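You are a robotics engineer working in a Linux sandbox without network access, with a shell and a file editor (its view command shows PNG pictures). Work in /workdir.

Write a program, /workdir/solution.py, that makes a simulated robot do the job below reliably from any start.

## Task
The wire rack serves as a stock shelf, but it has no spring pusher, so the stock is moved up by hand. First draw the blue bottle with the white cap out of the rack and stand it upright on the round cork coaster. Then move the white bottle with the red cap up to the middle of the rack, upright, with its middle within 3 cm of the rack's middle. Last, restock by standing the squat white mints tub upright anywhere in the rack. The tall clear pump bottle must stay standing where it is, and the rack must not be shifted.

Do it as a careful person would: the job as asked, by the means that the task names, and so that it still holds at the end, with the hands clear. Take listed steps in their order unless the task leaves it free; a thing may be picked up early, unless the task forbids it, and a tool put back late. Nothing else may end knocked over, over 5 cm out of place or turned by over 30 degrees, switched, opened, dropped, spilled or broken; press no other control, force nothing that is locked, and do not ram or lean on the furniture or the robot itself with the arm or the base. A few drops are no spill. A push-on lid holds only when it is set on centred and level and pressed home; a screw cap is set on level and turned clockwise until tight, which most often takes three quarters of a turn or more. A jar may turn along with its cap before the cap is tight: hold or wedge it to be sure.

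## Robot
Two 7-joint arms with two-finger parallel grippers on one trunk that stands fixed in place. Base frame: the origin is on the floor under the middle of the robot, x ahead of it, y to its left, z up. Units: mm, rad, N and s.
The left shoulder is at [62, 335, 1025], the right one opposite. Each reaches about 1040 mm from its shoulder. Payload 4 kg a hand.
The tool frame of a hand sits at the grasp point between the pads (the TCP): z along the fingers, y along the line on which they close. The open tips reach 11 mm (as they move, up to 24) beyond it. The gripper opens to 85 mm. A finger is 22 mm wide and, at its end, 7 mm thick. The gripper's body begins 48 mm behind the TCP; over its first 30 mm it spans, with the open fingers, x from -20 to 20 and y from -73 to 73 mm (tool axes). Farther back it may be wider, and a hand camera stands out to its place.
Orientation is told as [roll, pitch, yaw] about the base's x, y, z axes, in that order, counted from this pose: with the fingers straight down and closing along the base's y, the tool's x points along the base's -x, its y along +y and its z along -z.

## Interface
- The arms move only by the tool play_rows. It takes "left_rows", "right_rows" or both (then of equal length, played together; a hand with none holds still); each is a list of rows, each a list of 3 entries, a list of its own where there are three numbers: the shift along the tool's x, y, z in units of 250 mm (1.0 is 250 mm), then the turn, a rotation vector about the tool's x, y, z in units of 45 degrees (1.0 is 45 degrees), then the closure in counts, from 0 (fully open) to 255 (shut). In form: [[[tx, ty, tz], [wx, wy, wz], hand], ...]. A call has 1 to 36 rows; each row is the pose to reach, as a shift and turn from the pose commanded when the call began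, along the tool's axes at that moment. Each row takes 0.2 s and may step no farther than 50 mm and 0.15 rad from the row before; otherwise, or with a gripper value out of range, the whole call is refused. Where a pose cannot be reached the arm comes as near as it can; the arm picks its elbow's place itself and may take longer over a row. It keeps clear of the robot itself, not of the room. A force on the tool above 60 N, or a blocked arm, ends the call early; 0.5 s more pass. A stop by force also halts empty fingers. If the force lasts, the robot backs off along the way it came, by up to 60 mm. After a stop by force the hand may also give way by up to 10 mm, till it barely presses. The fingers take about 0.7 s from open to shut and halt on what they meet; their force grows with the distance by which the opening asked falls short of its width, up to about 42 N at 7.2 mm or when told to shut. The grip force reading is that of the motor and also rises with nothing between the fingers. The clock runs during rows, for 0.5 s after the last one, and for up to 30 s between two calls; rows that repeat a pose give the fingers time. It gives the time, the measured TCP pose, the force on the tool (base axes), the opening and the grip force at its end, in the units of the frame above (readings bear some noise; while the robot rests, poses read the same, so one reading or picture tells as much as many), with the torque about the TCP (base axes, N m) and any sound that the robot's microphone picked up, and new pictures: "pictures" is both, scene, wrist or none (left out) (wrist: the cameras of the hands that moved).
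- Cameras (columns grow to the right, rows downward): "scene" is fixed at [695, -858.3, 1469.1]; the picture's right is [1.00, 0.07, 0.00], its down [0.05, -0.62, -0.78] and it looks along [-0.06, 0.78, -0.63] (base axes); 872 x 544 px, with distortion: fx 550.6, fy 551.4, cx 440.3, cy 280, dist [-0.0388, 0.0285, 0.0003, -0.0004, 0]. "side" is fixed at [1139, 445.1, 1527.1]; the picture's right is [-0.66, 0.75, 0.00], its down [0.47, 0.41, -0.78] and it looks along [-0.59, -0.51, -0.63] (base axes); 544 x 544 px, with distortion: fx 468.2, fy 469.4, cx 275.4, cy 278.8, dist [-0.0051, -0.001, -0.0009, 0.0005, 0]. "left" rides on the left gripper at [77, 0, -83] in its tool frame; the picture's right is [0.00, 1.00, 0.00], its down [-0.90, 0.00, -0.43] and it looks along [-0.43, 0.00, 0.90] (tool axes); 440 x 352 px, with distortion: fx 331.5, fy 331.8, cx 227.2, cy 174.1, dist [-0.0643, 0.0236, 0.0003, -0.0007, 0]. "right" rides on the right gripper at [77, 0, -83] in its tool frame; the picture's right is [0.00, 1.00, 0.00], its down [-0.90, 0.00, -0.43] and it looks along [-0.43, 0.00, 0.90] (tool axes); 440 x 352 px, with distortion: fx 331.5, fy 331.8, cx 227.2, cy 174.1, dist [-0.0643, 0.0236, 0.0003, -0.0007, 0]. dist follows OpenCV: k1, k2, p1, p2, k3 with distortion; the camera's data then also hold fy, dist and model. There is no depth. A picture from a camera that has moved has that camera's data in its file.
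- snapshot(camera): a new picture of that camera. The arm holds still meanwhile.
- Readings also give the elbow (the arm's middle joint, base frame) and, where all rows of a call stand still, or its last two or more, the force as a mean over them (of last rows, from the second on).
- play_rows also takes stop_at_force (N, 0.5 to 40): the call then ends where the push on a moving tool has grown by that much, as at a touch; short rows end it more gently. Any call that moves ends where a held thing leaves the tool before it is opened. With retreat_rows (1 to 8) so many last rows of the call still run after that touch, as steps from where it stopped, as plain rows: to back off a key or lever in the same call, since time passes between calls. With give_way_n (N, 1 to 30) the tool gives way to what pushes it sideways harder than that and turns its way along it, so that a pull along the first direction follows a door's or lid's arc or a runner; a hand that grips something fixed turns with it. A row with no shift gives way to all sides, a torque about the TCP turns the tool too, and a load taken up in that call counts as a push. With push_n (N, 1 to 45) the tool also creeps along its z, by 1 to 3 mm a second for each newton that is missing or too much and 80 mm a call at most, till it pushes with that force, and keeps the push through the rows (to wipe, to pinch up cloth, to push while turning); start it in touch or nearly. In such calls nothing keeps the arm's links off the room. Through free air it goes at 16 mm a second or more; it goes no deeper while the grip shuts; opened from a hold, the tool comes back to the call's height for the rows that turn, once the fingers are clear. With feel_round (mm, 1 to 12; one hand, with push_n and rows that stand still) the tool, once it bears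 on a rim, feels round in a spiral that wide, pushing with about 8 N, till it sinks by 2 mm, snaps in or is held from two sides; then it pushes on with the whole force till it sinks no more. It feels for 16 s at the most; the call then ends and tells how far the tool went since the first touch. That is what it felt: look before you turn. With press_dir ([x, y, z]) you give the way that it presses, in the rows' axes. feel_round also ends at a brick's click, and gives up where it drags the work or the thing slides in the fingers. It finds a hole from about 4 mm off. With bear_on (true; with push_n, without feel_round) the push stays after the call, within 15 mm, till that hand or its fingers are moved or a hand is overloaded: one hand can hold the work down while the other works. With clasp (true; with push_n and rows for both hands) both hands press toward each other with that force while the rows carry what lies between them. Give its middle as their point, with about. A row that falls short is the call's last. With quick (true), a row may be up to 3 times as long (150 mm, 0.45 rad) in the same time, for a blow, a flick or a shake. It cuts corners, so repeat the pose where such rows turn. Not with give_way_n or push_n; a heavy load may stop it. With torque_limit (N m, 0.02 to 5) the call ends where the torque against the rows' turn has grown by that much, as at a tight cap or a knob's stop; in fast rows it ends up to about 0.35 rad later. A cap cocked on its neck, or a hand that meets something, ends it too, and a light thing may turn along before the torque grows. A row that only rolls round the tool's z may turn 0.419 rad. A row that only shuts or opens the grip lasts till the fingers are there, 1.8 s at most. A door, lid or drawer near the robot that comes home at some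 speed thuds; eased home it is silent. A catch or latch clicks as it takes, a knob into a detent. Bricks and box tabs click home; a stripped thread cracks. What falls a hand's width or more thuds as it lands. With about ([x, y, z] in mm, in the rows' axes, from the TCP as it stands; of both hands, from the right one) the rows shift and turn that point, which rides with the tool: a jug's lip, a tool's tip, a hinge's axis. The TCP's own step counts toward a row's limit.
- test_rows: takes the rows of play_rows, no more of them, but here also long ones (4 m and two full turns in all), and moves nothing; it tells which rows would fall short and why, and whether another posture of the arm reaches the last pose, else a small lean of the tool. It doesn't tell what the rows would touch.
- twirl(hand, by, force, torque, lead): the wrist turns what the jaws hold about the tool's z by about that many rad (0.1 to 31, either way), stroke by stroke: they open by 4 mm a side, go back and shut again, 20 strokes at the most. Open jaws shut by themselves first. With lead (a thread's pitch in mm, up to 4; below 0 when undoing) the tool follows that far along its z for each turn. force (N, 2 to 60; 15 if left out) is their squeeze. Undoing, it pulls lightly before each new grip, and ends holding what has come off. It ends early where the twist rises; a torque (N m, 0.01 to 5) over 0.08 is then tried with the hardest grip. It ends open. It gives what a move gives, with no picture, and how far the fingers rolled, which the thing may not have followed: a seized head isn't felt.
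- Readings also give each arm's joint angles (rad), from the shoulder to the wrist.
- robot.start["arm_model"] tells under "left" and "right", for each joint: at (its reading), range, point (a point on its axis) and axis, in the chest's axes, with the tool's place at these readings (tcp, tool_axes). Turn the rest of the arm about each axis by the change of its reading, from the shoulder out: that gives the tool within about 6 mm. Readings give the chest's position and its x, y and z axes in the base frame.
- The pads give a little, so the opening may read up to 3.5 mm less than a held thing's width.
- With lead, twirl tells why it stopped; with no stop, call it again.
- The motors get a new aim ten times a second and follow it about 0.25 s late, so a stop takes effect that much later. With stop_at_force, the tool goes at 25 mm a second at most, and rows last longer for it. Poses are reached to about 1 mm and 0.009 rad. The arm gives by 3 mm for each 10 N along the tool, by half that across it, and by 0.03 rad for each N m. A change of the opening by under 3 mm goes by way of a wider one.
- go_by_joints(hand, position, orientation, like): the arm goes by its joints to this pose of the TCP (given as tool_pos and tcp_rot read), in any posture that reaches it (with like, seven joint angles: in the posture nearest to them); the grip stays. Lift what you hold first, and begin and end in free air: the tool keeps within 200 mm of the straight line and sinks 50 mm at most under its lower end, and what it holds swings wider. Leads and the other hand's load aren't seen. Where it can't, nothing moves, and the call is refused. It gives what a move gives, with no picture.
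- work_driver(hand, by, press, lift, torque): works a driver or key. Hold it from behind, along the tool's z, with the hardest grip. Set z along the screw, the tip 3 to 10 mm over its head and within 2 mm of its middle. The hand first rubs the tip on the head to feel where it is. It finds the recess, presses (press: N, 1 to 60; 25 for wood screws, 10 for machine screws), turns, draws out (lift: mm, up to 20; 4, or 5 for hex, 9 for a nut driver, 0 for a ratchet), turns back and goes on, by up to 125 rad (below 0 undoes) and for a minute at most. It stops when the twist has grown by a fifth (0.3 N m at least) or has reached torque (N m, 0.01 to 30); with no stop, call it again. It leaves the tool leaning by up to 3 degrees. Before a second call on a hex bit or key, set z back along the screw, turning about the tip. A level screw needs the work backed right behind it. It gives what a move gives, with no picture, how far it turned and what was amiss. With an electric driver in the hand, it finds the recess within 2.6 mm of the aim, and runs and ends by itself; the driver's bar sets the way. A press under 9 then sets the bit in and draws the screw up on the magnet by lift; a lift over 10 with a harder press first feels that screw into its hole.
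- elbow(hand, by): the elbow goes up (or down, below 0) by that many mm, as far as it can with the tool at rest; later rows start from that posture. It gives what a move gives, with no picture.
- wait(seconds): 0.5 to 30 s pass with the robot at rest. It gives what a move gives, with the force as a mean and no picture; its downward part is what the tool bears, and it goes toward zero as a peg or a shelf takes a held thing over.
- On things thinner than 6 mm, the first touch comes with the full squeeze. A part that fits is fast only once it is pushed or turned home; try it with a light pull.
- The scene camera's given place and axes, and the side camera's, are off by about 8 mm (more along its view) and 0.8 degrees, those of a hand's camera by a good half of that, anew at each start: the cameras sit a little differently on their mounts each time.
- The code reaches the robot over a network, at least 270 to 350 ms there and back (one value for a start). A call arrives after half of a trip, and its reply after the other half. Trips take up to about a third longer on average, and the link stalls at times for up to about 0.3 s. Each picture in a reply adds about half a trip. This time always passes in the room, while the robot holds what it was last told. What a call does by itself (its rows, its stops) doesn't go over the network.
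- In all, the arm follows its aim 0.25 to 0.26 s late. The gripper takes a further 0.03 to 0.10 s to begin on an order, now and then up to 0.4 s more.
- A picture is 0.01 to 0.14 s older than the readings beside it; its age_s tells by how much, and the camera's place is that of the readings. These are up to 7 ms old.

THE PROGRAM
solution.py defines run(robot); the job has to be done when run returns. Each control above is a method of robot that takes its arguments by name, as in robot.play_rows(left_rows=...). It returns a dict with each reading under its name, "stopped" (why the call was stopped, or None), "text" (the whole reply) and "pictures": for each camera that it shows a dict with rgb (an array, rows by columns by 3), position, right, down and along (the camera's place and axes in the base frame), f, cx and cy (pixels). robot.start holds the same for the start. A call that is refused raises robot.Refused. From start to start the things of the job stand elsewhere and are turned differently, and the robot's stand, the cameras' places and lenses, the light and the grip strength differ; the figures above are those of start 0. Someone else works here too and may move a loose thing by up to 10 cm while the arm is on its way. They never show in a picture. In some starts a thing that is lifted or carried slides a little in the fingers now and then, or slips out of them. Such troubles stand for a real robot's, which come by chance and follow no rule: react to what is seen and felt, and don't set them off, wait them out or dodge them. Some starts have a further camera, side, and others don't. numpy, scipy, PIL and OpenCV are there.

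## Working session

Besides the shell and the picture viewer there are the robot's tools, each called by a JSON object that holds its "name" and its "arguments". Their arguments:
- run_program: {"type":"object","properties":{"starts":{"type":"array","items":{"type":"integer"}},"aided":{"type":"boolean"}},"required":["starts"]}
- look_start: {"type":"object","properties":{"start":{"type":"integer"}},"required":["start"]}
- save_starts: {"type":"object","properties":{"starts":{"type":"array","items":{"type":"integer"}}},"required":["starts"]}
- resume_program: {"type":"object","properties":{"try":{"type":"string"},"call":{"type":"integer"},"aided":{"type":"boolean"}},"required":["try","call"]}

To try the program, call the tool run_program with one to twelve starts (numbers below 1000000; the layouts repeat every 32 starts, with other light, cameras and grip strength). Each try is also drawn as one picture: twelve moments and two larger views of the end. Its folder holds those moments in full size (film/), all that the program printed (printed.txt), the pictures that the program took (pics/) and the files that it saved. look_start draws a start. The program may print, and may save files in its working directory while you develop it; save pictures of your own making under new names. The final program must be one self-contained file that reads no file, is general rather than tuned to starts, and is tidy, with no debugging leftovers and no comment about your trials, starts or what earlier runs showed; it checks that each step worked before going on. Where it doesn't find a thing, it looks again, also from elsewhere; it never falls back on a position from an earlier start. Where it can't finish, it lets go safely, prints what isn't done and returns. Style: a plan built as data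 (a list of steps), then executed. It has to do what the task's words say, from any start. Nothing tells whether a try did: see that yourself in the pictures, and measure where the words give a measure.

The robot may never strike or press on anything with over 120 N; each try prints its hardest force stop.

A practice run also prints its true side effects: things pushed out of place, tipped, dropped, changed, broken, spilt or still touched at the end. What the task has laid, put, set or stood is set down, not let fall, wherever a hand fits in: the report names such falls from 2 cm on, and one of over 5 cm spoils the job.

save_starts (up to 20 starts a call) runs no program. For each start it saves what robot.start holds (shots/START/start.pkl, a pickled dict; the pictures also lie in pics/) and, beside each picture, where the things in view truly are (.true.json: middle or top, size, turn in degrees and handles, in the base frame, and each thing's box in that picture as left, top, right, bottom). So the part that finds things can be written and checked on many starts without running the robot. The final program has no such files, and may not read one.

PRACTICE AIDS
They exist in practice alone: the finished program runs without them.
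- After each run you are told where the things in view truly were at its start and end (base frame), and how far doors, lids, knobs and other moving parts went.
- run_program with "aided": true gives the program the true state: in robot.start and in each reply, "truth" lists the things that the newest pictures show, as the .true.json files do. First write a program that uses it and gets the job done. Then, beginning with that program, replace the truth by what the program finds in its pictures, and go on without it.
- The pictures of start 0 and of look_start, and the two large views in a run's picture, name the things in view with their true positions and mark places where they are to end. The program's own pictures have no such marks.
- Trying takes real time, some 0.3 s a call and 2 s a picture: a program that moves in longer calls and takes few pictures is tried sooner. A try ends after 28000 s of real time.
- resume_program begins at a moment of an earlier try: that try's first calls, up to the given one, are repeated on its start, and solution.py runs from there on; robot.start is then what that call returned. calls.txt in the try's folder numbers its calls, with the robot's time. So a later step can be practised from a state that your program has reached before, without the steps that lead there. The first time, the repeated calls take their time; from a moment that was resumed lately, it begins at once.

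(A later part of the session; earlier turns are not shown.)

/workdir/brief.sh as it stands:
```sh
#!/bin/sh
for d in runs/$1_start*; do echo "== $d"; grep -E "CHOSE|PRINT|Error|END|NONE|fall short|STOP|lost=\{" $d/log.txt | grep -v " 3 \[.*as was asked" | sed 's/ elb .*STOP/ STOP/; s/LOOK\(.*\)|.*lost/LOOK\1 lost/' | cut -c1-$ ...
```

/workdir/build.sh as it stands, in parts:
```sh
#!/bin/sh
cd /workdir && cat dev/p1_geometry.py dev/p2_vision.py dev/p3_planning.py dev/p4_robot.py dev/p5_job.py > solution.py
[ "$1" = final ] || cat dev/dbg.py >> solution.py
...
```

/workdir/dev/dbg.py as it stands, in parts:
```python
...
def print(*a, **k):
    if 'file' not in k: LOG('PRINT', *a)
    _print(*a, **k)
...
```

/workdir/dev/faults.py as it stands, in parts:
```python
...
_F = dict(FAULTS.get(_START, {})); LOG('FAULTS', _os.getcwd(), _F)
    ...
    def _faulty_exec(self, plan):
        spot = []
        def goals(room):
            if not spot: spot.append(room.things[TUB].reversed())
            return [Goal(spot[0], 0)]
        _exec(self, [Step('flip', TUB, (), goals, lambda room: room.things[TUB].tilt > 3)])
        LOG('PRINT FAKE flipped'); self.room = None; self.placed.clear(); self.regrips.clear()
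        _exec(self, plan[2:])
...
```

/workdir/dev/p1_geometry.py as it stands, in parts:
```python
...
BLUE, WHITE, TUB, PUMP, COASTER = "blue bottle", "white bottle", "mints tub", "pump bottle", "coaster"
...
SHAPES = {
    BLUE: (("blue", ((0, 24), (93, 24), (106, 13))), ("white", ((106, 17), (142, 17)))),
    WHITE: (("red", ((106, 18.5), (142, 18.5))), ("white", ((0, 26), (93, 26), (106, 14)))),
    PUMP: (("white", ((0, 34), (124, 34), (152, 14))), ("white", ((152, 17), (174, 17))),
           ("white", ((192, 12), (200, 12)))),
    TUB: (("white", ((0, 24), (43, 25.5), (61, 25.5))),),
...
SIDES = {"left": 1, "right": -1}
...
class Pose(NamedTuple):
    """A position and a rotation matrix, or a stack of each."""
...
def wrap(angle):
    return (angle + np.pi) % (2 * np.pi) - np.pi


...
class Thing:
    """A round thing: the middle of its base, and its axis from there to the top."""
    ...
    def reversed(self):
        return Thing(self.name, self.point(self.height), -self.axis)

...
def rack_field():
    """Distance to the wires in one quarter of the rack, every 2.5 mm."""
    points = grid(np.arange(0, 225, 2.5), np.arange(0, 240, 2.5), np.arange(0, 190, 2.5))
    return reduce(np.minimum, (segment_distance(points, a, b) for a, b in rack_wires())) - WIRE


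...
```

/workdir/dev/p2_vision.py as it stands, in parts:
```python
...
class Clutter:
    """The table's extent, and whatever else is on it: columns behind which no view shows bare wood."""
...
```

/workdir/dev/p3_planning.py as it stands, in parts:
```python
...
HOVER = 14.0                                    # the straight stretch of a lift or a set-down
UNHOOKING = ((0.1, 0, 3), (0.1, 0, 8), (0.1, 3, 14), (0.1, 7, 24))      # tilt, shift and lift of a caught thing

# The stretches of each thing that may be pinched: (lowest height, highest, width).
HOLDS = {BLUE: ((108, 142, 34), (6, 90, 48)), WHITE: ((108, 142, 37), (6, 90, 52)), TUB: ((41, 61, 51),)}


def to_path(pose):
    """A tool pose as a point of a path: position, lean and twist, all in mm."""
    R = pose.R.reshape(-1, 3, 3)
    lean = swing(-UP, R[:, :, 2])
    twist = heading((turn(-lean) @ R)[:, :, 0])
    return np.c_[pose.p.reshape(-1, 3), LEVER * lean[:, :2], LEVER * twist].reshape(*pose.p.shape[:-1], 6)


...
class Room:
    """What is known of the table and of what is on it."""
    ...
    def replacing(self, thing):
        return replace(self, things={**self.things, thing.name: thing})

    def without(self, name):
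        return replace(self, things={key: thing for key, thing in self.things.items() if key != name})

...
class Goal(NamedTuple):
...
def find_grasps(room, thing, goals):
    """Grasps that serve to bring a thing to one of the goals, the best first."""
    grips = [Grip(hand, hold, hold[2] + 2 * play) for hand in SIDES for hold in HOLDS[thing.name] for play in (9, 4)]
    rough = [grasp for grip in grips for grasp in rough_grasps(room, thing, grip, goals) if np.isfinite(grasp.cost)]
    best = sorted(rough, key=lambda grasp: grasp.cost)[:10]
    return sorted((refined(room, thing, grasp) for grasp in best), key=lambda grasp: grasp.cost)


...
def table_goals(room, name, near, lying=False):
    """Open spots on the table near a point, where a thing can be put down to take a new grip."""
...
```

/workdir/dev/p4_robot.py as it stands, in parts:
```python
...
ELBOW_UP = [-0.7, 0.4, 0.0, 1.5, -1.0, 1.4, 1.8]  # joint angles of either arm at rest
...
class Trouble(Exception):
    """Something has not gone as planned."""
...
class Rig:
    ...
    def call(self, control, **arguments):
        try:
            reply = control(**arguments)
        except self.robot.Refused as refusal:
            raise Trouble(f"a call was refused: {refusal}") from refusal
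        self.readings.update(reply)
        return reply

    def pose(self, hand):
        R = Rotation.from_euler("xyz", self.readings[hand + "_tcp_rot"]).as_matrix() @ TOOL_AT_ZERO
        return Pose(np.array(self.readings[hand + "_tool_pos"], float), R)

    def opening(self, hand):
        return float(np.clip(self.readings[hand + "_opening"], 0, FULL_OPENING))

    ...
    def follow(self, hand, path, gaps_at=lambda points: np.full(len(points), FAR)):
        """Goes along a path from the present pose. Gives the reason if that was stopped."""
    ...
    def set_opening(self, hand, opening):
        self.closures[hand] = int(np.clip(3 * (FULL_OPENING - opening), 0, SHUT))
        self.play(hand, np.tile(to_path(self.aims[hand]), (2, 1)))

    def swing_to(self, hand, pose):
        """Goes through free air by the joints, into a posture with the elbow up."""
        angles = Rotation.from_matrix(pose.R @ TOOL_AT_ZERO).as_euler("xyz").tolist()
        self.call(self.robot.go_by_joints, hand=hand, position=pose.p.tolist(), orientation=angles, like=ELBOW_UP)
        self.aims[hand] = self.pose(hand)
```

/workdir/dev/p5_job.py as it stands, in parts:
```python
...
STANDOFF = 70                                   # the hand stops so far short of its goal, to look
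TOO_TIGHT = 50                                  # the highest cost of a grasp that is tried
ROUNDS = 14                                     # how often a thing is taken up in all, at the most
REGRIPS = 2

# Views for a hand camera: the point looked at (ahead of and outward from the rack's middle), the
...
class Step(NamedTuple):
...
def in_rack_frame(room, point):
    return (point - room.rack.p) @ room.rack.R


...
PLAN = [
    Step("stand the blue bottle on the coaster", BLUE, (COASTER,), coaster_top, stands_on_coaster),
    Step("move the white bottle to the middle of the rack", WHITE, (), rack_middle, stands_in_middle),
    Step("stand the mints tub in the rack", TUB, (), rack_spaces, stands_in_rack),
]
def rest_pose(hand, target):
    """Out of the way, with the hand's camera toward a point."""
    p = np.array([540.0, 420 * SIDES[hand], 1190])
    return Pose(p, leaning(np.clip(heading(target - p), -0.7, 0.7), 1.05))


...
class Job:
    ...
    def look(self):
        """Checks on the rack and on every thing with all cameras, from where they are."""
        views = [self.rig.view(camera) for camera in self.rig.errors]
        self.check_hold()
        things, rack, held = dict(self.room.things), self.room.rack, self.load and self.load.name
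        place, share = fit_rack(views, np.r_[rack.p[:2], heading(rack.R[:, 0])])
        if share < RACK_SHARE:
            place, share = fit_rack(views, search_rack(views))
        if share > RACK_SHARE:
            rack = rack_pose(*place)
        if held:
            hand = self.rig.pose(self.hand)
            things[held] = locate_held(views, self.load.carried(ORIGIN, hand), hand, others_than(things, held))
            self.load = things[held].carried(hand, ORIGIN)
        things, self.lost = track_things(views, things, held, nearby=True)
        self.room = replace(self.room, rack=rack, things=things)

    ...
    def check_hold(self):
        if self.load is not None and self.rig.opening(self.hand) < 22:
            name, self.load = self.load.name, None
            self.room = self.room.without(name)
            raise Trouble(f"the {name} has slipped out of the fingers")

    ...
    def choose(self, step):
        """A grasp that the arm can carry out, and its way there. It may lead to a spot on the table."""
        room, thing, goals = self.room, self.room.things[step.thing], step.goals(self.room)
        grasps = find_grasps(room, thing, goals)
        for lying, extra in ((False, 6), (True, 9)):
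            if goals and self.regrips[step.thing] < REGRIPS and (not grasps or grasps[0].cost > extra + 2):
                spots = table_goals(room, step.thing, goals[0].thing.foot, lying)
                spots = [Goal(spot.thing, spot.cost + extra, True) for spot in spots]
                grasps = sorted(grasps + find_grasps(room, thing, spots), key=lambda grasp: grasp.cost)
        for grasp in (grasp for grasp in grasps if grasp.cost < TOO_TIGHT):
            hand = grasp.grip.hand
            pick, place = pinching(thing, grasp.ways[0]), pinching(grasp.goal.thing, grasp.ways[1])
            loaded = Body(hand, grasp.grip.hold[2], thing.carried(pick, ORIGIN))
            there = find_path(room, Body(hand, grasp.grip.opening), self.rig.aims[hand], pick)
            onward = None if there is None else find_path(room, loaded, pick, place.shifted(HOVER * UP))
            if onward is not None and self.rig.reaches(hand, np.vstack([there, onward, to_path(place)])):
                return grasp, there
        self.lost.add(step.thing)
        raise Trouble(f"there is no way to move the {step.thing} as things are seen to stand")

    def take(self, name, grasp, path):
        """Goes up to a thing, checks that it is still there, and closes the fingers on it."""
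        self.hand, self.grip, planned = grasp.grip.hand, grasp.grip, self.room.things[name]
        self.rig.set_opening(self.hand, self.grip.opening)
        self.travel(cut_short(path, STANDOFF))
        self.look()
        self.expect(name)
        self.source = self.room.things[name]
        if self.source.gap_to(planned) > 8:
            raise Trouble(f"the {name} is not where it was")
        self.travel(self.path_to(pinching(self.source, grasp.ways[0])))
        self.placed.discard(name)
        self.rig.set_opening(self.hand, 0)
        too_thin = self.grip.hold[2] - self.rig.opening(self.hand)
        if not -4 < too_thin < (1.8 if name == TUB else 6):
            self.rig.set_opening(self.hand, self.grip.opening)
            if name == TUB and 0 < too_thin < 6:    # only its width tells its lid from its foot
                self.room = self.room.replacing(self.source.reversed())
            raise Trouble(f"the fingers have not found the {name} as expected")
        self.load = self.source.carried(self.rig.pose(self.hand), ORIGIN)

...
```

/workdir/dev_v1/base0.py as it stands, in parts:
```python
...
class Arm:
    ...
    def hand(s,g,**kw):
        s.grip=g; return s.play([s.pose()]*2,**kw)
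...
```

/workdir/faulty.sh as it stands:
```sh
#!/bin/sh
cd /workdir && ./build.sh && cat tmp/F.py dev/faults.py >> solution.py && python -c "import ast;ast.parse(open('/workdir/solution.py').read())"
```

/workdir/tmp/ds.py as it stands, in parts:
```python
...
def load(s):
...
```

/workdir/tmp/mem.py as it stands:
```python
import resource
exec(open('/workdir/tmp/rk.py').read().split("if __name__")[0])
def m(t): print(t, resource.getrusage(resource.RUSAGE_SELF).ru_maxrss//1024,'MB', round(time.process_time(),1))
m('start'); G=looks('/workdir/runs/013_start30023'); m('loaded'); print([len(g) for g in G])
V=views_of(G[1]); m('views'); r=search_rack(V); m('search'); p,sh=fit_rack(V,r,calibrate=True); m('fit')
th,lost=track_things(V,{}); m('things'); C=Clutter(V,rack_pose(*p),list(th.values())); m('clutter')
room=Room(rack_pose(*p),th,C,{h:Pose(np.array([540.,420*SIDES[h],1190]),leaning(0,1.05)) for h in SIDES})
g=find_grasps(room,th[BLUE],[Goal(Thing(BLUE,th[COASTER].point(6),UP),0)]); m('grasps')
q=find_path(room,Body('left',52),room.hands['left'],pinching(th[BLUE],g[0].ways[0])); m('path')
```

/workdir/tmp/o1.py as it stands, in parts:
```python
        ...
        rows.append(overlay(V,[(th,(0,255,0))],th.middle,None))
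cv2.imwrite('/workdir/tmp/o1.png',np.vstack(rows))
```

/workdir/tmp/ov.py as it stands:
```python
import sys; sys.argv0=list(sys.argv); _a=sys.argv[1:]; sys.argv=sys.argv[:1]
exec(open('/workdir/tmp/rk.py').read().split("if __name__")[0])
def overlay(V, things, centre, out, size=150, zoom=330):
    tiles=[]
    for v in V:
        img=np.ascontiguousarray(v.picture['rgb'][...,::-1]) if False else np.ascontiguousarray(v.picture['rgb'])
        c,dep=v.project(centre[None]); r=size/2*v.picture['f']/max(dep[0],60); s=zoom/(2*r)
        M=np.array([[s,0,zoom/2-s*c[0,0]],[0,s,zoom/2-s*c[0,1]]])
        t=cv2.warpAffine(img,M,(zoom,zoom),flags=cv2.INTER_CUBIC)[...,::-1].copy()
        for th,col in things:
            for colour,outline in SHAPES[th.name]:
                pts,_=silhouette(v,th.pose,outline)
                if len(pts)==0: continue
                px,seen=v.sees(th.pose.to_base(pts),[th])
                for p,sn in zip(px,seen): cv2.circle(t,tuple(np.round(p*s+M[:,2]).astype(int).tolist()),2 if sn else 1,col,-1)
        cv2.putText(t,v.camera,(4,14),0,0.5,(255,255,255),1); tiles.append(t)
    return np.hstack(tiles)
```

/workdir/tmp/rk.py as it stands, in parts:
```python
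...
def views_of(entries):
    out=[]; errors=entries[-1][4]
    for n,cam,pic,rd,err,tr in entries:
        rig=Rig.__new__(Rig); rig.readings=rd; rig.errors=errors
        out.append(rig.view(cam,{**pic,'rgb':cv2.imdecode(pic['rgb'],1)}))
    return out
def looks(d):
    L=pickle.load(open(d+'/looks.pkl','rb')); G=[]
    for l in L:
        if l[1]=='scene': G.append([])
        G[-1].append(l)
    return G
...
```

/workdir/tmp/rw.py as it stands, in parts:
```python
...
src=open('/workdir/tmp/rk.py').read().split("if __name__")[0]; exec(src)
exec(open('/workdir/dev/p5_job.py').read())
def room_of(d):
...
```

{"name": "run_program", "arguments": {"starts": [161,164,165,167,149,142], "aided": true}}

```text
start 161: the program ran to its end; ended at 951 s after 346 calls; force stops 0; side effects: none; picture: runs/015_start161/film.png
truly, at the start (base frame, mm): hand lotion bottle middle [702.0, -204.0, 825.0], turned -90.0 degrees; coaster top [799.0, 242.0, 774.0], turned -141.0 degrees; lens cleaner bottle middle [842.0, -204.0, 825.0], turned -90.0 degrees; wire rack top [772.0, -204.0, 778.0], turned -90.0 degrees; mints tub middle [720.0, -489.0, 794.0], turned -90.0 degrees; hand gel bottle middle [827.0, -286.0, 848.0], turned -90.0 degrees; hand lotion cap middle [702.0, -204.0, 892.0], turned -90.0 degrees; mints cap middle [720.0, -489.0, 820.0], turned -90.0 degrees; gel pump middle [827.0, -278.0, 961.0], slid to -0.0 (shut 0.0, open 14.0); gel pump collar middle [827.0, -286.0, 860.0], turned -90.0 degrees
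truly, at the end (base frame, mm): hand lotion bottle middle [702.0, -204.0, 825.0], turned -90.0 degrees; coaster top [799.0, 242.0, 774.0], turned -141.0 degrees; lens cleaner bottle middle [842.0, -204.0, 825.0], turned -90.0 degrees; wire rack top [772.0, -204.0, 778.0], turned -90.0 degrees; mints tub middle [774.0, -123.0, 804.0], turned -91.0 degrees; hand gel bottle middle [827.0, -286.0, 848.0], turned -90.0 degrees; gel pump middle [827.0, -278.0, 961.0], slid to -0.0 (shut 0.0, open 14.0); hand lotion cap middle [702.0, -204.0, 892.0], turned -90.0 degrees; gel pump collar middle [827.0, -286.0, 860.0], turned -90.0 degrees
truly, parts that move: gel pump slides from 0 (shut) to 14 (open) mm: -0 at the start, -0 to -0 on the way, -0 at the end
Trouble: there is no way to move the mints tub as things are seen to stand
Trouble: there is no way to move the mints tub as things are seen to stand
Trouble: there is no way to move the mints tub as things are seen to stand
Trouble: there is no way to move the mints tub as things are seen to stand
Trouble: there is no way to move the mints tub as things are seen to stand
Trouble: there is no way to move the mints tub as things are seen to stand
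Trouble: there is no way to move the mints tub as things are seen to stand
Trouble: there is no way to move the mints tub as things are seen to stand
Trouble: there is no way to move the mints tub as things are seen to stand
Trouble: there is no way to move the mints tub as things are seen to stand
Trouble: there is no way to move the mints tub as things are seen to stand
Trouble: there is no way to move the mints tub as things are seen to stand
Not done: stand the blue bottle on the coaster
Not done: move the white bottle to the middle of the rack

start 164: the program ran to its end; ended at 399 s after 168 calls; force stops 0; side effects: none; picture: runs/015_start164/film.png
truly, at the start (base frame, mm): hand lotion bottle middle [795.0, 177.0, 825.0], turned -91.0 degrees; coaster top [857.0, 541.0, 774.0], turned 174.0 degrees; lens cleaner bottle middle [892.0, 99.0, 825.0], turned -90.0 degrees; wire rack top [832.0, 99.0, 778.0], turned -90.0 degrees; mints tub middle [770.0, -186.0, 794.0], turned -90.0 degrees; hand gel bottle middle [883.0, 16.0, 848.0], turned -91.0 degrees; hand lotion cap middle [795.0, 177.0, 892.0], turned -91.0 degrees
truly, at the end (base frame, mm): hand lotion bottle middle [857.0, 541.0, 831.0], turned 144.0 degrees; coaster top [857.0, 541.0, 774.0], turned 174.0 degrees; lens cleaner bottle middle [831.0, 100.0, 836.0], turned -91.0 degrees; wire rack top [832.0, 99.0, 778.0], turned -90.0 degrees; mints tub middle [834.0, 181.0, 804.0], turned -89.0 degrees; hand gel bottle middle [883.0, 16.0, 848.0], turned -91.0 degrees; hand lotion cap middle [857.0, 541.0, 898.0], turned 144.0 degrees
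truly, parts that move: gel pump slides from 0 (shut) to 14 (open) mm: -0 at the start, -0 to -0 on the way, -0 at the end; latch of network plug A turns from 0 (shut) to 4 (open) degrees: -0 at the start, -0 to -0 on the way, -0 at the end
Trouble: the blue bottle has slipped out of the fingers

start 165: the program ran to its end; ended at 298 s after 162 calls; force stops 0; side effects: none; picture: runs/015_start165/film.png
truly, at the start (base frame, mm): hand lotion bottle middle [801.0, 126.0, 825.0], turned -90.0 degrees; coaster top [789.0, 498.0, 774.0], turned 96.0 degrees; lens cleaner bottle middle [907.0, 123.0, 825.0], turned -90.0 degrees; wire rack top [837.0, 36.0, 778.0], turned -90.0 degrees; mints tub middle [820.0, -249.0, 794.0], turned -90.0 degrees; hand gel bottle middle [1017.0, -45.0, 848.0], turned -90.0 degrees; hand lotion cap middle [801.0, 126.0, 892.0], turned -90.0 degrees
truly, at the end (base frame, mm): hand lotion bottle middle [799.0, 642.0, 825.0], turned -89.0 degrees; coaster top [789.0, 498.0, 774.0], turned 96.0 degrees; lens cleaner bottle middle [907.0, 123.0, 825.0], turned -90.0 degrees; wire rack top [837.0, 36.0, 778.0], turned -90.0 degrees; mints tub middle [820.0, -249.0, 794.0], turned -90.0 degrees; hand gel bottle middle [1017.0, -45.0, 848.0], turned -90.0 degrees; hand lotion cap middle [799.0, 642.0, 892.0], turned -89.0 degrees; coaster middle [789.0, 498.0, 771.0], turned 96.0 degrees
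truly, parts that move: gel pump slides from 0 (shut) to 14 (open) mm: -0 at the start, -0 to -0 on the way, -0 at the end
Trouble: the blue bottle could not be set down
Trouble: the blue bottle could not be set down
Trouble: the blue bottle could not be set down
Not done: stand the blue bottle on the coaster
Not done: move the white bottle to the middle of the rack
Not done: stand the mints tub in the rack

start 167: the program ran to its end; ended at 1021 s after 304 calls; force stops 0; side effects: mint tub tipped; picture: runs/015_start167/film.png
truly, at the start (base frame, mm): hand lotion bottle middle [752.0, 45.0, 825.0], turned -90.0 degrees; coaster top [834.0, 310.0, 774.0], turned 22.0 degrees; lens cleaner bottle middle [890.0, 45.0, 825.0], turned -91.0 degrees; wire rack top [822.0, 115.0, 778.0], turned -90.0 degrees; mints tub middle [770.0, -260.0, 794.0], turned -90.0 degrees; hand gel bottle middle [877.0, -91.0, 848.0], turned -90.0 degrees; hand lotion cap middle [752.0, 45.0, 892.0], turned -90.0 degrees
truly, at the end (base frame, mm): hand lotion bottle middle [834.0, 309.0, 831.0], turned -89.0 degrees; coaster top [834.0, 310.0, 774.0], turned 22.0 degrees; lens cleaner bottle middle [822.0, 117.0, 836.0], turned -91.0 degrees; wire rack top [822.0, 115.0, 778.0], turned -90.0 degrees; mints tub middle [739.0, -67.0, 793.0], turned 133.0 degrees; hand gel bottle middle [877.0, -91.0, 848.0], turned -90.0 degrees; hand lotion cap middle [834.0, 309.0, 898.0], turned -89.0 degrees
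truly, parts that move: gel pump slides from 0 (shut) to 14 (open) mm: -0 at the start, -0 to -0 on the way, -0 at the end; latch of network plug A turns from 0 (shut) to 4 (open) degrees: -0 at the start, -0 to -0 on the way, -0 at the end
Trouble: the mints tub has slipped out of the fingers
Trouble: there is no way to move the mints tub as things are seen to stand
Trouble: there is no way to move the mints tub as things are seen to stand
Trouble: there is no way to move the mints tub as things are seen to stand
Trouble: there is no way to move the mints tub as things are seen to stand
Trouble: there is no way to move the mints tub as things are seen to stand
Trouble: there is no way to move the mints tub as things are seen to stand
Trouble: there is no way to move the mints tub as things are seen to stand
Trouble: there is no way to move the mints tub as things are seen to stand
Trouble: there is no way to move the mints tub as things are seen to stand
Trouble: there is no way to move the mints tub as things are seen to stand
Trouble: there is no way to move the mints tub as things are seen to stand
Not done: stand the mints tub in the rack

start 149: the program ran to its end; ended at 303 s after 125 calls; force stops 0; side effects: none; picture: runs/015_start149/film.png
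truly, at the start (base frame, mm): hand lotion bottle middle [802.0, -126.0, 825.0], turned -90.0 degrees; coaster top [725.0, 288.0, 774.0], turned -91.0 degrees; lens cleaner bottle middle [924.0, -136.0, 825.0], turned -90.0 degrees; wire rack top [872.0, -56.0, 778.0], turned -90.0 degrees; mints tub middle [820.0, -391.0, 794.0], turned -90.0 degrees; hand gel bottle middle [927.0, -278.0, 848.0], turned -90.0 degrees; hand lotion cap middle [802.0, -126.0, 892.0], turned -90.0 degrees; mints cap middle [820.0, -391.0, 820.0], turned -90.0 degrees
truly, at the end (base frame, mm): hand lotion bottle middle [724.0, 291.0, 831.0], turned -88.0 degrees; coaster top [725.0, 288.0, 774.0], turned -91.0 degrees; lens cleaner bottle middle [871.0, -56.0, 836.0], turned -91.0 degrees; wire rack top [872.0, -56.0, 778.0], turned -90.0 degrees; mints tub middle [870.0, -139.0, 805.0], turned -89.0 degrees; hand gel bottle middle [927.0, -278.0, 848.0], turned -90.0 degrees; hand lotion cap middle [724.0, 291.0, 898.0], turned -88.0 degrees
truly, parts that move: gel pump slides from 0 (shut) to 14 (open) mm: -0 at the start, -0 to -0 on the way, -0 at the end
Trouble: the white bottle is not where it was

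start 142: the program ran to its end; ended at 646 s after 280 calls; force stops 0; side effects: hand lotion was dropped, not set down; hand lotion bottle was let fall 5 cm into its place; picture: runs/015_start142/film.png
truly, at the start (base frame, mm): hand lotion bottle middle [757.0, -100.0, 825.0], turned -90.0 degrees; coaster top [690.0, 359.0, 774.0], turned -134.0 degrees; lens cleaner bottle middle [889.0, -109.0, 825.0], turned -91.0 degrees; wire rack top [822.0, -19.0, 778.0], turned -90.0 degrees; mints tub middle [770.0, -394.0, 794.0], turned -90.0 degrees; hand gel bottle middle [877.0, -225.0, 848.0], turned -90.0 degrees; hand lotion cap middle [757.0, -100.0, 892.0], turned -90.0 degrees
truly, at the end (base frame, mm): hand lotion bottle middle [689.0, 357.0, 831.0], turned -48.0 degrees; coaster top [690.0, 358.0, 774.0], turned -134.0 degrees; lens cleaner bottle middle [823.0, -21.0, 836.0], turned -91.0 degrees; wire rack top [822.0, -19.0, 778.0], turned -90.0 degrees; mints tub middle [823.0, 63.0, 804.0], turned 158.0 degrees; hand gel bottle middle [877.0, -225.0, 848.0], turned -90.0 degrees; hand lotion cap middle [689.0, 357.0, 898.0], turned -48.0 degrees; coaster middle [690.0, 358.0, 771.0], turned -134.0 degrees
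truly, parts that move: gel pump slides from 0 (shut) to 14 (open) mm: -0 at the start, -0 to -0 on the way, -0 at the end
Trouble: the blue bottle has slipped out of the fingers
Trouble: the mints tub has slipped out of the fingers
```

```bash
cd /workdir; for s in 161 167 142; do echo "== $s"; grep -E "LOOK|PRINT|CHOSE|found|grasps|NONE|fall short" runs/015_start$s/log.txt | sed -n "$([ $s = 161 ] && echo '6,$p' || echo '/FAKE drop/,$p')" | sed 's/ elb .*STOP/ STOP/; s/LOOK.*|/LOOK/; s/blue\[.*pump[^ ]* *[^m]*mint/mint/; s/coas\[.*lost/lost/' | cut -c1-170 | head -$([ $s = 142 ] && echo 0 || echo 22); done; grep -E "PRINT|CHOSE" runs/015_start142/log.txt | cut -c1-150
```

```text
== 161
[18 52s cpu27] LOOK mint[ 720 -489    0]t0 err[-0. -0.  0.]/0 lost=
[18 52s cpu30]   grasps [391.7 392.9 395.2 402. ] 3.5s
[18 52s cpu36]   grasps [ 8.2  8.3  8.4  8.4  9.3  9.7  9.7 10.7 10.7 10.8] 5.8s
[19 52s cpu39] CHOSE mints tub r c8.2 h54-2 play9.0 lean40^ spin[-0.  -0.7] goal[ 680. -500.  768.]R 12.1s
[25 88s cpu41] LOOK mint[ 720 -489    0]t0 err[-0. -0.  0.]/0 lost=
[35 107s cpu46] LOOK mint[ 679 -500   -1]t0 err[-0.9  1.  -0.9]/0 lost=
[40 113s cpu48] LOOK mint[ 679 -500   -1]t0 err[-0.9  1.  -0.9]/0 lost=
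[48 127s cpu51] LOOK mint[ 679 -500   -1]t0 err[-0.9  1.  -0.9]/0 lost=
[48 127s cpu53]   grasps [390.6 391.1 394.3 395.9] 1.7s
[48 127s cpu58]   grasps [ 8.2  8.3  8.4  8.4  9.3  9.7  9.7 10.6 10.7 10.8] 4.8s
[49 127s cpu60] CHOSE mints tub r c8.2 h54-2 play9.0 lean34^ spin[-1.9 -2.3] goal[ 680. -500.  768.]R 8.7s
[55 146s cpu62] LOOK mint[ 679 -500   -1]t0 err[-0.9  1.  -0.9]/0 lost=
[64 163s cpu66] LOOK mint[ 680 -499   -1]t0 err[-0.7  1.1 -0.6]/0 lost=
[69 169s cpu68] LOOK mint[ 680 -499   -1]t0 err[-0.7  1.1 -0.6]/0 lost=
[77 184s cpu72] LOOK mint[ 680 -499   -1]t0 err[-0.7  1.1 -0.6]/0 lost=
[77 184s cpu74]   grasps [391.7 391.9 393.4 393.5] 2.2s
[77 184s cpu74] PRINT Trouble: there is no way to move the mints tub as things are seen to stand
[95 234s cpu82] LOOK mint[ 680 -499   -1]t0 err[-0.7  1.1 -0.6]/0 lost=
[95 234s cpu84]   grasps [391.6 391.6 393.2 393.6] 1.8s
[95 234s cpu84] PRINT Trouble: there is no way to move the mints tub as things are seen to stand
[113 285s cpu91] LOOK mint[ 680 -499   -1]t0 err[-0.7  1.1 -0.6]/0 lost=
[113 285s cpu93]   grasps [354.5 386.4 391.  394.4] 2.0s
== 167
[89 227s cpu91] PRINT FAKE drop at [ 767.2 -185.5  911. ]
[91 230s cpu91] PRINT Trouble: the mints tub has slipped out of the fingers
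[94 230s cpu92] LOOK mints tub'}
[100 241s cpu94] LOOK mints tub'}
[117 280s cpu104]   found ('mints tub', array([725.4, -89. , 792.4])) 0.83 2.1s
[117 280s cpu105] LOOK mint[725 -89  24]t90 err[ 0.7 -0.2 -0.8]/2 lost=
[117 280s cpu111]   grasps [ 92.2  99.7 105.8 112.9 113.7 123.3 123.7 158.6 160.  188.9] 6.2s
[117 280s cpu116]   grasps [83.5 84.1 85.4 87.6 87.8 88.7 89.7 90.5 91.7 95.2] 4.9s
[117 280s cpu121]   grasps [30.2 45.4 46.8 47.3 50.6 50.9 53.  55.3 59.1 59.1] 4.3s
[117 280s cpu148]   path NONE 25.9s ends -2.1 13.5
[117 280s cpu165]   path NONE 16.7s ends 60.0 -6.4
[117 280s cpu183]   path NONE 17.7s ends 60.0 -6.3
[117 280s cpu206]   path NONE 23.2s ends 60.0 -5.7
[117 280s cpu206] PRINT Trouble: there is no way to move the mints tub as things are seen to stand
[134 348s cpu213] LOOK mint[725 -89  24]t90 err[ 0.7 -0.2 -0.8]/2 lost=
[134 348s cpu220]   grasps [ 78.1  94.3 110.1 111.7 123.2 126.8 136.9 143.9 148.  187.7] 6.8s
[134 348s cpu226]   grasps [83.6 83.7 84.8 86.7 87.7 88.3 88.4 91.  92.2 93.8] 6.0s
[134 348s cpu231]   grasps [26.7 27.9 48.2 48.7 49.2 49.9 51.  52.1 84.1 85.7] 5.1s
[134 348s cpu263]   path NONE 30.4s ends -2.1 13.7
[134 348s cpu297]   path NONE 32.3s ends -2.1 13.7
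[134 348s cpu316]   path NONE 18.2s ends 60.0 -6.2
[134 348s cpu333]   path NONE 17.1s ends 60.0 -6.1
== 142
[19 47s cpu38] CHOSE blue bottle l c1.8 h128-2 play9.0 lean34^ spin[-6.1 -6.1] goal[686.5 359.4 774. ] 12.2s
[30 104s cpu44] PRINT FAKE drop at [693.5 310.7 965.9]
[32 107s cpu44] PRINT Trouble: the blue bottle has slipped out of the fingers
[62 160s cpu70] CHOSE blue bottle l c3.7 h117-9 play9.0 lean95^ spin[-64.1 -64.2] goal[686.5 359.4 774. ] 10.2s
[98 238s cpu96] CHOSE white bottle r c1.9 h128-3 play9.0 lean40^ spin[-2.4 -2.6] goal[821.1 -19.  778. ] 9.2s
[133 304s cpu122] CHOSE mints tub r c3.0 h54+2 play9.0 lean20^ spin[31.6 46.4] goal[ 819.3 -101.1  778. ] 10.8s
[144 343s cpu128] PRINT FAKE drop at [ 754.7 -149.2  971.6]
[146 346s cpu128] PRINT Trouble: the mints tub has slipped out of the fingers
[176 401s cpu169] CHOSE mints tub l c24.4 h39-13 play4.0 lean94^ spin[29.1 78.8] goal[740.  549.5 793.5]R 23.6s
[211 494s cpu200] CHOSE mints tub l c10.6 h54-10 play9.0 lean78^ spin[79.7 -6.6] goal[740. 220. 768.]R 14.2s
[246 574s cpu228] CHOSE mints tub l c3.1 h56+1 play9.0 lean24^ spin[-31.8 -53.4] goal[822.9  62.9 778. ] 11.1s
```

```bash
cd /workdir && python - <<'EOF'
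def sub(path, a, b):
    s=open(path).read(); assert s.count(a)==1, (path,a,s.count(a)); open(path,'w').write(s.replace(a,b))
sub('dev/p3_planning.py',"""HOLDS = {BLUE: ((108, 142, 34), (6, 90, 48)), WHITE: ((108, 142, 37), (6, 90, 52)), TUB: ((41, 61, 51),)}
""","""HOLDS = {BLUE: ((108, 142, 34), (6, 90, 48)), WHITE: ((108, 142, 37), (6, 90, 52)), TUB: ((41, 61, 51), (0, 20, 48))}
LID_WIDTH = 49.2                                # the tub's ends look alike, but only its lid feels wider than this
""")
sub('dev/p5_job.py',"""        too_thin = self.grip.hold[2] - self.rig.opening(self.hand)
        if not -4 < too_thin < (1.8 if name == TUB else 6):
            self.rig.set_opening(self.hand, self.grip.opening)
            if name == TUB and 0 < too_thin < 6:    # only its width tells its lid from its foot
                self.room = self.room.replacing(self.source.reversed())
            raise Trouble(f"the fingers have not found the {name} as expected")
""","""        width, felt = self.grip.hold[2], self.rig.opening(self.hand)
        if not width - 6 < felt < width + 4.5:
            self.rig.set_opening(self.hand, self.grip.opening)
            raise Trouble(f"the fingers have missed the {name}")
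        if name == TUB and (felt > LID_WIDTH) != (width > LID_WIDTH):
            self.rig.set_opening(self.hand, self.grip.opening)
            self.room = self.room.replacing(self.source.reversed())
            raise Trouble(f"the {name} is the other way round")
""")
sub('dev/p5_job.py',"ROUNDS = 14 ","ROUNDS = 12 ")
EOF
cat > tmp/st.py <<'EOF'
import sys; _a=sys.argv[1:]
exec(open('/workdir/tmp/ov.py').read())
exec(open('/workdir/dev/p5_job.py').read())
def _g(g): return f"{g.grip.hand[0]} c{g.cost:.1f} h{g.ways[0,0]:.0f}{g.ways[0,1]:+.0f} play{(g.grip.opening-g.grip.hold[2])/2} lean{np.degrees(g.ways[0,2]):.0f}{'^' if g.ways[0,3]==0 else 'v'} spin{np.degrees(wrap(g.ways[:,4]))} goal{g.goal.thing.foot}{'R' if g.goal.regrip else ''}"
def room_at(d,n):
    S=pickle.load(open(d+'/states.pkl','rb')); G=looks(d)
    th0={k:Thing(k,*v) for k,v in S[0][2].items()}
    C=Clutter(views_of(G[1]),Pose(*S[0][1]),list(th0.values()))
    s=[s for s in S if s[0]<=n][-1]; rack=Pose(*s[1])
    return Room(rack,{k:Thing(k,*v) for k,v in s[2].items()},C,{h:rest_pose(h,rack.p) for h in SIDES}),[g for g in G if g[-1][0]<=n][-1]
class FakeRig:
    def __init__(s,room): s.aims=room.hands
    def reaches(s,*a): return True
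def choose(room,step):
    job=Job.__new__(Job); job.room=room; job.rig=FakeRig(room); job.regrips=Counter(); job.lost=set(); t=time.time()
    try: g,p=job.choose(step); print(_g(g),round(time.time()-t)); return g
    except Trouble as e: print(e,round(time.time()-t))
EOF
cat > tmp/o2.py <<'EOF'
exec(open('/workdir/tmp/st.py').read())
room,g=room_at('/workdir/runs/015_start167',117); t=room.things[TUB]; print(t, in_rack_frame(room,t.middle))
cv2.imwrite('/workdir/tmp/o1.png',overlay(views_of(g)[-3:],[(t,(0,255,0))],t.middle,None,size=300,zoom=400))
choose(room,PLAN[2]); choose(room.replacing(t.reversed()),PLAN[2])
EOF
python tmp/o2.py
```

```text
Thing(name='mints tub', foot=array([725.4, -89. , 792.4]), axis=array([ 0.5,  0.8, -0. ]), spout=None) [ -75.5 -180.9   24.1]
r c13.2 h7-10 play9.0 lean100^ spin[56.3 89.3] goal[ 740.  -350.5  793.5]R 25
r c5.7 h61-4 play9.0 lean33v spin[-124.4   63.9] goal[820.2  33.4 778. ] 14
```

View /workdir/tmp/o1.png

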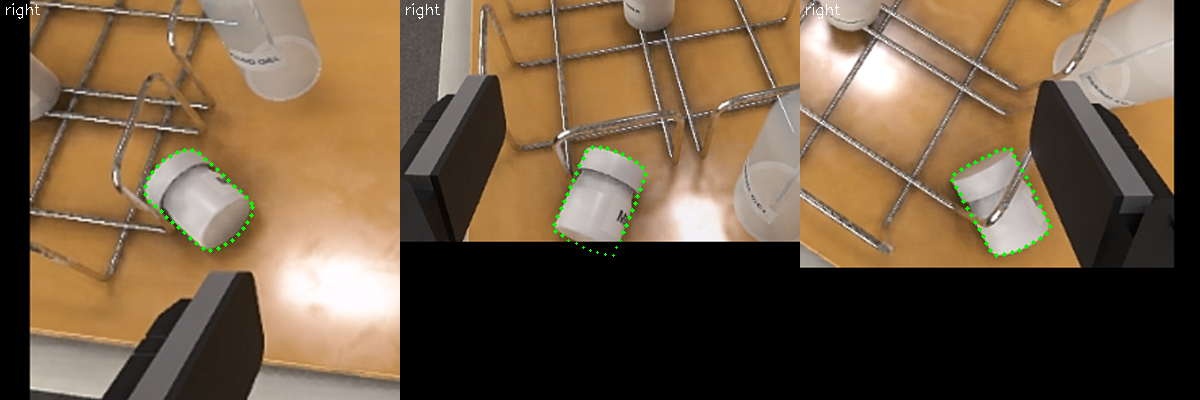

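```bash
cd /workdir && python - <<'EOF'
def sub(path, a, b):
    s=open(path).read(); assert s.count(a)==1, (path,a,s.count(a)); open(path,'w').write(s.replace(a,b))
p3,p5='dev/p3_planning.py','dev/p5_job.py'
open(p3,'a').write('''

def grasp_options(room, thing, goals, detours):
    """Grasps in the order in which to try them. After the easy ones come those that are tight, and
    those that bring the thing to the table for a new grip, in one of the DETOURS."""
    def least(grasps):
        return min((grasp.cost for grasp in grasps), default=np.inf)

    direct = find_grasps(room, thing, goals)
    yield from (grasp for grasp in direct if grasp.cost < EASY)
    grasps = [grasp for grasp in direct if grasp.cost >= EASY]
    for stop in table_goals(room, thing.name, goals[0].thing.foot)[:1] if goals and detours else ():
        onward = least(find_grasps(room, stop.thing, goals))
        for lying, extra in detours:
            if least(grasps) > onward + extra + 2:
                spots = table_goals(room, thing.name, goals[0].thing.foot, lying)
                grasps += find_grasps(room, thing, [Goal(spot.thing, spot.cost + onward + extra, True) for spot in spots])
    yield from sorted((grasp for grasp in grasps if grasp.cost < TOO_TIGHT), key=lambda grasp: grasp.cost)
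''')
sub(p3,"UNHOOKING = (","""EASY, TOO_TIGHT = 8, 50                         # costs of grasps: good enough, and not to be tried
DETOURS = ((False, 4), (True, 7))               # whether a thing lies for a new grip, and the cost of that
UNHOOKING = (""")
sub(p5,"TOO_TIGHT = 50                                  # the highest cost of a grasp that is tried\n","")
sub(p5,"REGRIPS = 2\n","")
sub(p5,"ROUNDS = 12 ","ROUNDS = 14 ")
s=open(p5).read(); a=s.index("        room, thing, goals = self.room, self.room.things[step.thing], step.goals"); b=s.index("            hand = grasp.grip.hand\n")
s=s[:a]+"""        room, thing = self.room, self.room.things[step.thing]
        detours = DETOURS[:max(2 - self.regrips[step.thing], 0)]
        for grasp in grasp_options(room, thing, step.goals(room), detours):
"""+s[b:]
open(p5,'w').write(s)
sub(p5,"""            self.room = self.room.without(name)
""","""            self.room, self.regrips[name] = self.room.without(name), 0
""")
sub(p5,"""            self.room = self.room.replacing(self.source.reversed())
""","""            self.room, self.regrips[name] = self.room.replacing(self.source.reversed()), 0
""")
sub('dev/faults.py',"""        _exec(self, [Step('flip'""","""        _exec(self, [Step('lay', TUB, (), lambda room: table_goals(room, TUB, room.things[TUB].foot, True), lambda room: room.things[TUB].tilt > 1)])
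        spot.append(table_goals(self.room, TUB, self.room.things[TUB].foot)[0].thing.reversed())
        _exec(self, [Step('flip'""")
EOF
cat > tmp/o2.py <<'EOF'
exec(open('/workdir/tmp/st.py').read())
room,g=room_at('/workdir/runs/015_start167',117); choose(room,PLAN[2])
room,g=room_at('/workdir/runs/015_start161',18); choose(room,PLAN[2]); choose(room.replacing(room.things[TUB].reversed()),PLAN[2])
for n in (175,210,245):
    room,g=room_at('/workdir/runs/015_start142',n); choose(room,PLAN[2])
EOF
python tmp/o2.py
```

```text
r c14.4 h9-9 play9.0 lean101^ spin[56.7 89.9] goal[ 740.  -350.5  793.5]R 64
r c2.5 h54+1 play9.0 lean25^ spin[17.1 17.2] goal[ 773.7 -122.1  778. ] 25
r c13.8 h9-9 play9.0 lean126v spin[-177.7  -89. ] goal[ 680.  -589.5  793.5]R 54
r c16.1 h10-13 play9.0 lean93^ spin[43.6 84.5] goal[ 740.  -530.5  793.5]R 47
l c12.1 h54-10 play9.0 lean79^ spin[80.9 -6.2] goal[740. 220. 768.]R 39
l c3.1 h56+2 play9.0 lean24^ spin[-39.5 -52.3] goal[822.9  62.9 778. ] 24
```

```bash
cd /workdir && cat > tmp/o3.py <<'EOF'
exec(open('/workdir/tmp/st.py').read())
room,g=room_at('/workdir/runs/015_start161',18); rack_field()
import cProfile,pstats
pr=cProfile.Profile(); pr.enable(); choose(room,PLAN[2]); pr.disable(); pstats.Stats(pr).sort_stats('cumtime').print_stats(16)
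EOF
python tmp/o3.py | cut -c1-130 | grep -v "^$"; uptime
```

```text
r c2.5 h54-2 play9.0 lean24^ spin[16.5 16.6] goal[ 773.7 -122.1  778. ] 23
         652624 function calls (650191 primitive calls) in 22.840 seconds
   Ordered by: cumulative time
   List reduced from 344 to 16 due to restriction <16>
   ncalls  tottime  percall  cumtime  percall filename:lineno(function)
        1    0.000    0.000   22.846   22.846 <string>:14(choose)
        1    0.000    0.000   22.845   22.845 <string>:199(choose)
     1160    6.527    0.006   19.255    0.017 <string>:800(gaps)
        2    0.000    0.000   17.246    8.623 <string>:1119(grasp_options)
        1    0.002    0.002   17.246   17.246 <string>:1073(find_grasps)
      188    0.053    0.000   15.828    0.084 <string>:993(costs)
      419    0.039    0.000   14.965    0.036 <string>:835(gaps)
       88    0.075    0.001   10.474    0.119 <string>:1042(rough_grasps)
5545/3235    0.028    0.000    6.787    0.002 {built-in method builtins.sorted}
       11    0.000    0.000    6.770    0.615 <string>:1078(<genexpr>)
       10    0.021    0.002    6.770    0.677 <string>:1060(refined)
     2320    0.052    0.000    6.025    0.003 <string>:130(lookup)
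        2    0.000    0.000    5.562    2.781 <string>:972(find_path)
     2320    5.396    0.002    5.396    0.002 {built-in method scipy.ndimage._nd_image.geometric_transform}
      233    0.034    0.000    5.187    0.022 <string>:874(survey)
 23:08:25 up  5:54,  0 users,  load average: 1.03, 0.74, 0.62
```

```bash
cd /workdir && ps aux --sort=-%cpu | head -4 | cut -c1-180; python tmp/mem.py | tail -4
```

```text
USER       PID %CPU %MEM    VSZ   RSS TTY      STAT START   TIME COMMAND
agent     5780 33.3  0.1   7112  4224 ?        R    23:08   0:00 ps aux --sort=-%cpu
root         1  0.5  0.3  67704 13284 ?        S<Ll 17:13   2:05 /process_api --firecracker-init --addr 0.0.0.0:2024 --max-ws-buffer-size 32768 --block-local-connections --log-vsoc
things 307 MB 35.2
clutter 307 MB 38.9
grasps 307 MB 52.9
path 307 MB 54.5
```

```bash
cd /workdir && python - <<'EOF'
def sub(path, a, b):
    s=open(path).read(); assert s.count(a)==1, (path,a,s.count(a)); open(path,'w').write(s.replace(a,b))
p4,p5='dev/p4_robot.py','dev/p5_job.py'
sub(p4,"""        self.call(self.robot.go_by_joints, hand=hand, position=pose.p.tolist(), orientation=angles, like=ELBOW_UP)
        self.aims[hand] = self.pose(hand)
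""","""        try:
            self.call(self.robot.go_by_joints, hand=hand, position=pose.p.tolist(), orientation=angles, like=ELBOW_UP)
            self.aims[hand] = self.pose(hand)
        except Trouble:
            self.follow(hand, to_path(pose))
""")
sub(p4,'''"""Goes through free air by the joints, into a posture with the elbow up."""''','''"""Goes through free air by the joints, into a posture with the elbow up; failing that, straight."""''')
sub(p5,"for camera in self.rig.errors]","for camera in (*self.rig.fixed_cameras, *SIDES)]")
EOF
cat >> dev/faults.py <<'EOF'
if _F.get('wider'):
    _tt = track_things
    def track_things(views, things, *a, **k):
        if _F.pop('wider', 0): return {}, set(SHAPES)
        return _tt(views, things, *a, **k)
EOF
cat > tmp/F.py <<'EOF'

FAULTS = {
 193: {'upside': 1, 'wider': 1},
 199: {('drop', TUB): 0.3, 'noside': 1},
 205: {'wider': 1, ('drop', WHITE): 0.3, ('drop', TUB): 0.5},
 223: {'wider': 1, 'noside': 1, ('drop', BLUE): 0.45},
}
EOF
./faulty.sh
```

```text
(no output)
```

{"name": "run_program", "arguments": {"starts": [193,199,205,223], "aided": true}}

```text
start 193: the program ran to its end; ended at 1288 s after 402 calls; force stops 0; side effects: mint tub tipped; picture: runs/016_start193/film.png
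truly, at the start (base frame, mm): hand lotion bottle middle [702.0, -204.0, 825.0], turned -90.0 degrees; coaster top [799.0, 242.0, 774.0], turned -141.0 degrees; lens cleaner bottle middle [842.0, -204.0, 825.0], turned -90.0 degrees; wire rack top [772.0, -204.0, 778.0], turned -90.0 degrees; mints tub middle [720.0, -489.0, 794.0], turned -90.0 degrees; hand gel bottle middle [827.0, -286.0, 848.0], turned -90.0 degrees; hand lotion cap middle [702.0, -204.0, 892.0], turned -90.0 degrees; lens cleaner cap middle [842.0, -204.0, 892.0], turned -90.0 degrees; gel pump middle [827.0, -278.0, 961.0], slid to -0.0 (shut 0.0, open 14.0); wire rack middle [772.0, -204.0, 823.0], turned -91.0 degrees; coaster middle [799.0, 242.0, 771.0], turned -141.0 degrees; gel pump collar middle [827.0, -286.0, 860.0], turned -90.0 degrees
truly, at the end (base frame, mm): hand lotion bottle middle [702.0, -204.0, 825.0], turned -90.0 degrees; coaster top [799.0, 242.0, 774.0], turned -141.0 degrees; lens cleaner bottle middle [842.0, -204.0, 825.0], turned -90.0 degrees; wire rack top [772.0, -204.0, 778.0], turned -90.0 degrees; mints tub middle [681.0, -609.0, 793.0], turned 178.0 degrees; hand gel bottle middle [827.0, -286.0, 848.0], turned -90.0 degrees; gel pump middle [827.0, -278.0, 961.0], slid to -0.0 (shut 0.0, open 14.0); hand lotion cap middle [702.0, -204.0, 892.0], turned -90.0 degrees; gel pump collar middle [827.0, -286.0, 860.0], turned -90.0 degrees
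truly, parts that move: gel pump slides from 0 (shut) to 14 (open) mm: -0 at the start, -0 to -0 on the way, -0 at the end
Trouble: the mints tub is not where it was
Trouble: the mints tub is not where it was
Trouble: the mints tub is not where it was
Trouble: the mints tub is not where it was
Trouble: the mints tub is not where it was
Trouble: the mints tub is not where it was
Trouble: the mints tub is not where it was
Trouble: the mints tub is not where it was
Trouble: the mints tub is not where it was
Trouble: the mints tub is not where it was
Trouble: the mints tub is not where it was
Trouble: the mints tub is not where it was
Trouble: the mints tub is the other way round
Not done: stand the blue bottle on the coaster
Not done: move the white bottle to the middle of the rack
Not done: stand the mints tub in the rack

start 199: the program ran to its end; ended at 446 s after 147 calls; force stops 0; side effects: none; picture: runs/016_start199/film.png
truly, at the start (base frame, mm): hand lotion bottle middle [752.0, 45.0, 825.0], turned -90.0 degrees; coaster top [834.0, 310.0, 774.0], turned 22.0 degrees; lens cleaner bottle middle [890.0, 45.0, 825.0], turned -91.0 degrees; wire rack top [822.0, 115.0, 778.0], turned -90.0 degrees; mints tub middle [770.0, -260.0, 794.0], turned -90.0 degrees; hand gel bottle middle [877.0, -91.0, 848.0], turned -90.0 degrees
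truly, at the end (base frame, mm): hand lotion bottle middle [835.0, 312.0, 831.0], turned -92.0 degrees; coaster top [834.0, 310.0, 774.0], turned 22.0 degrees; lens cleaner bottle middle [821.0, 115.0, 836.0], turned -91.0 degrees; wire rack top [822.0, 115.0, 778.0], turned -90.0 degrees; mints tub middle [820.0, 32.0, 805.0], turned -66.0 degrees; hand gel bottle middle [877.0, -91.0, 848.0], turned -90.0 degrees; hand lotion cap middle [835.0, 312.0, 898.0], turned -92.0 degrees
truly, parts that move: gel pump slides from 0 (shut) to 14 (open) mm: -0 at the start, -0 to -0 on the way, -0 at the end; latch of network plug A turns from 0 (shut) to 4 (open) degrees: -0 at the start, -0 to -0 on the way, -0 at the end
Trouble: the mints tub has slipped out of the fingers

start 205: the program ran to its end; ended at 540 s after 188 calls; force stops 0; side effects: none; picture: runs/016_start205/film.png
truly, at the start (base frame, mm): hand lotion bottle middle [752.0, 118.0, 825.0], turned -90.0 degrees; coaster top [839.0, 520.0, 774.0], turned -180.0 degrees; lens cleaner bottle middle [890.0, 118.0, 825.0], turned -91.0 degrees; wire rack top [822.0, 188.0, 778.0], turned -90.0 degrees; mints tub middle [770.0, -167.0, 794.0], turned -90.0 degrees; hand gel bottle middle [877.0, -53.0, 848.0], turned -90.0 degrees; mints cap middle [770.0, -167.0, 820.0], turned -90.0 degrees; hand lotion cap middle [752.0, 118.0, 892.0], turned -90.0 degrees
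truly, at the end (base frame, mm): hand lotion bottle middle [839.0, 520.0, 831.0], turned -89.0 degrees; coaster top [839.0, 520.0, 774.0], turned -180.0 degrees; lens cleaner bottle middle [822.0, 188.0, 836.0], turned -90.0 degrees; wire rack top [822.0, 188.0, 778.0], turned -90.0 degrees; mints tub middle [820.0, 92.0, 805.0], turned -89.0 degrees; hand gel bottle middle [877.0, -53.0, 848.0], turned -90.0 degrees; hand lotion cap middle [839.0, 520.0, 898.0], turned -89.0 degrees
truly, parts that move: gel pump slides from 0 (shut) to 14 (open) mm: -0 at the start, -0 to -0 on the way, -0 at the end; latch of network plug A turns from 0 (shut) to 4 (open) degrees: -0 at the start, -0 to -0 on the way, -0 at the end
Trouble: the mints tub has slipped out of the fingers

start 223: the program ran to its end; ended at 506 s after 171 calls; force stops 0; side effects: none; picture: runs/016_start223/film.png
truly, at the start (base frame, mm): hand lotion bottle middle [802.0, -129.0, 825.0], turned -90.0 degrees; coaster top [792.0, 342.0, 774.0], turned -109.0 degrees; lens cleaner bottle middle [942.0, -129.0, 825.0], turned -90.0 degrees; wire rack top [872.0, -199.0, 778.0], turned -90.0 degrees; mints tub middle [820.0, -414.0, 794.0], turned -90.0 degrees; hand gel bottle middle [927.0, -281.0, 848.0], turned -90.0 degrees; hand lotion cap middle [802.0, -129.0, 892.0], turned -90.0 degrees; mints cap middle [820.0, -414.0, 820.0], turned -90.0 degrees
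truly, at the end (base frame, mm): hand lotion bottle middle [792.0, 352.0, 831.0], turned -88.0 degrees; coaster top [792.0, 342.0, 774.0], turned -109.0 degrees; lens cleaner bottle middle [873.0, -199.0, 836.0], turned -90.0 degrees; wire rack top [872.0, -199.0, 778.0], turned -90.0 degrees; mints tub middle [870.0, -113.0, 804.0], turned -160.0 degrees; hand gel bottle middle [927.0, -281.0, 848.0], turned -90.0 degrees; hand lotion cap middle [792.0, 352.0, 898.0], turned -88.0 degrees
truly, parts that move: gel pump slides from 0 (shut) to 14 (open) mm: -0 at the start, -0 to -0 on the way, -0 at the end
Trouble: the blue bottle has slipped out of the fingers
```

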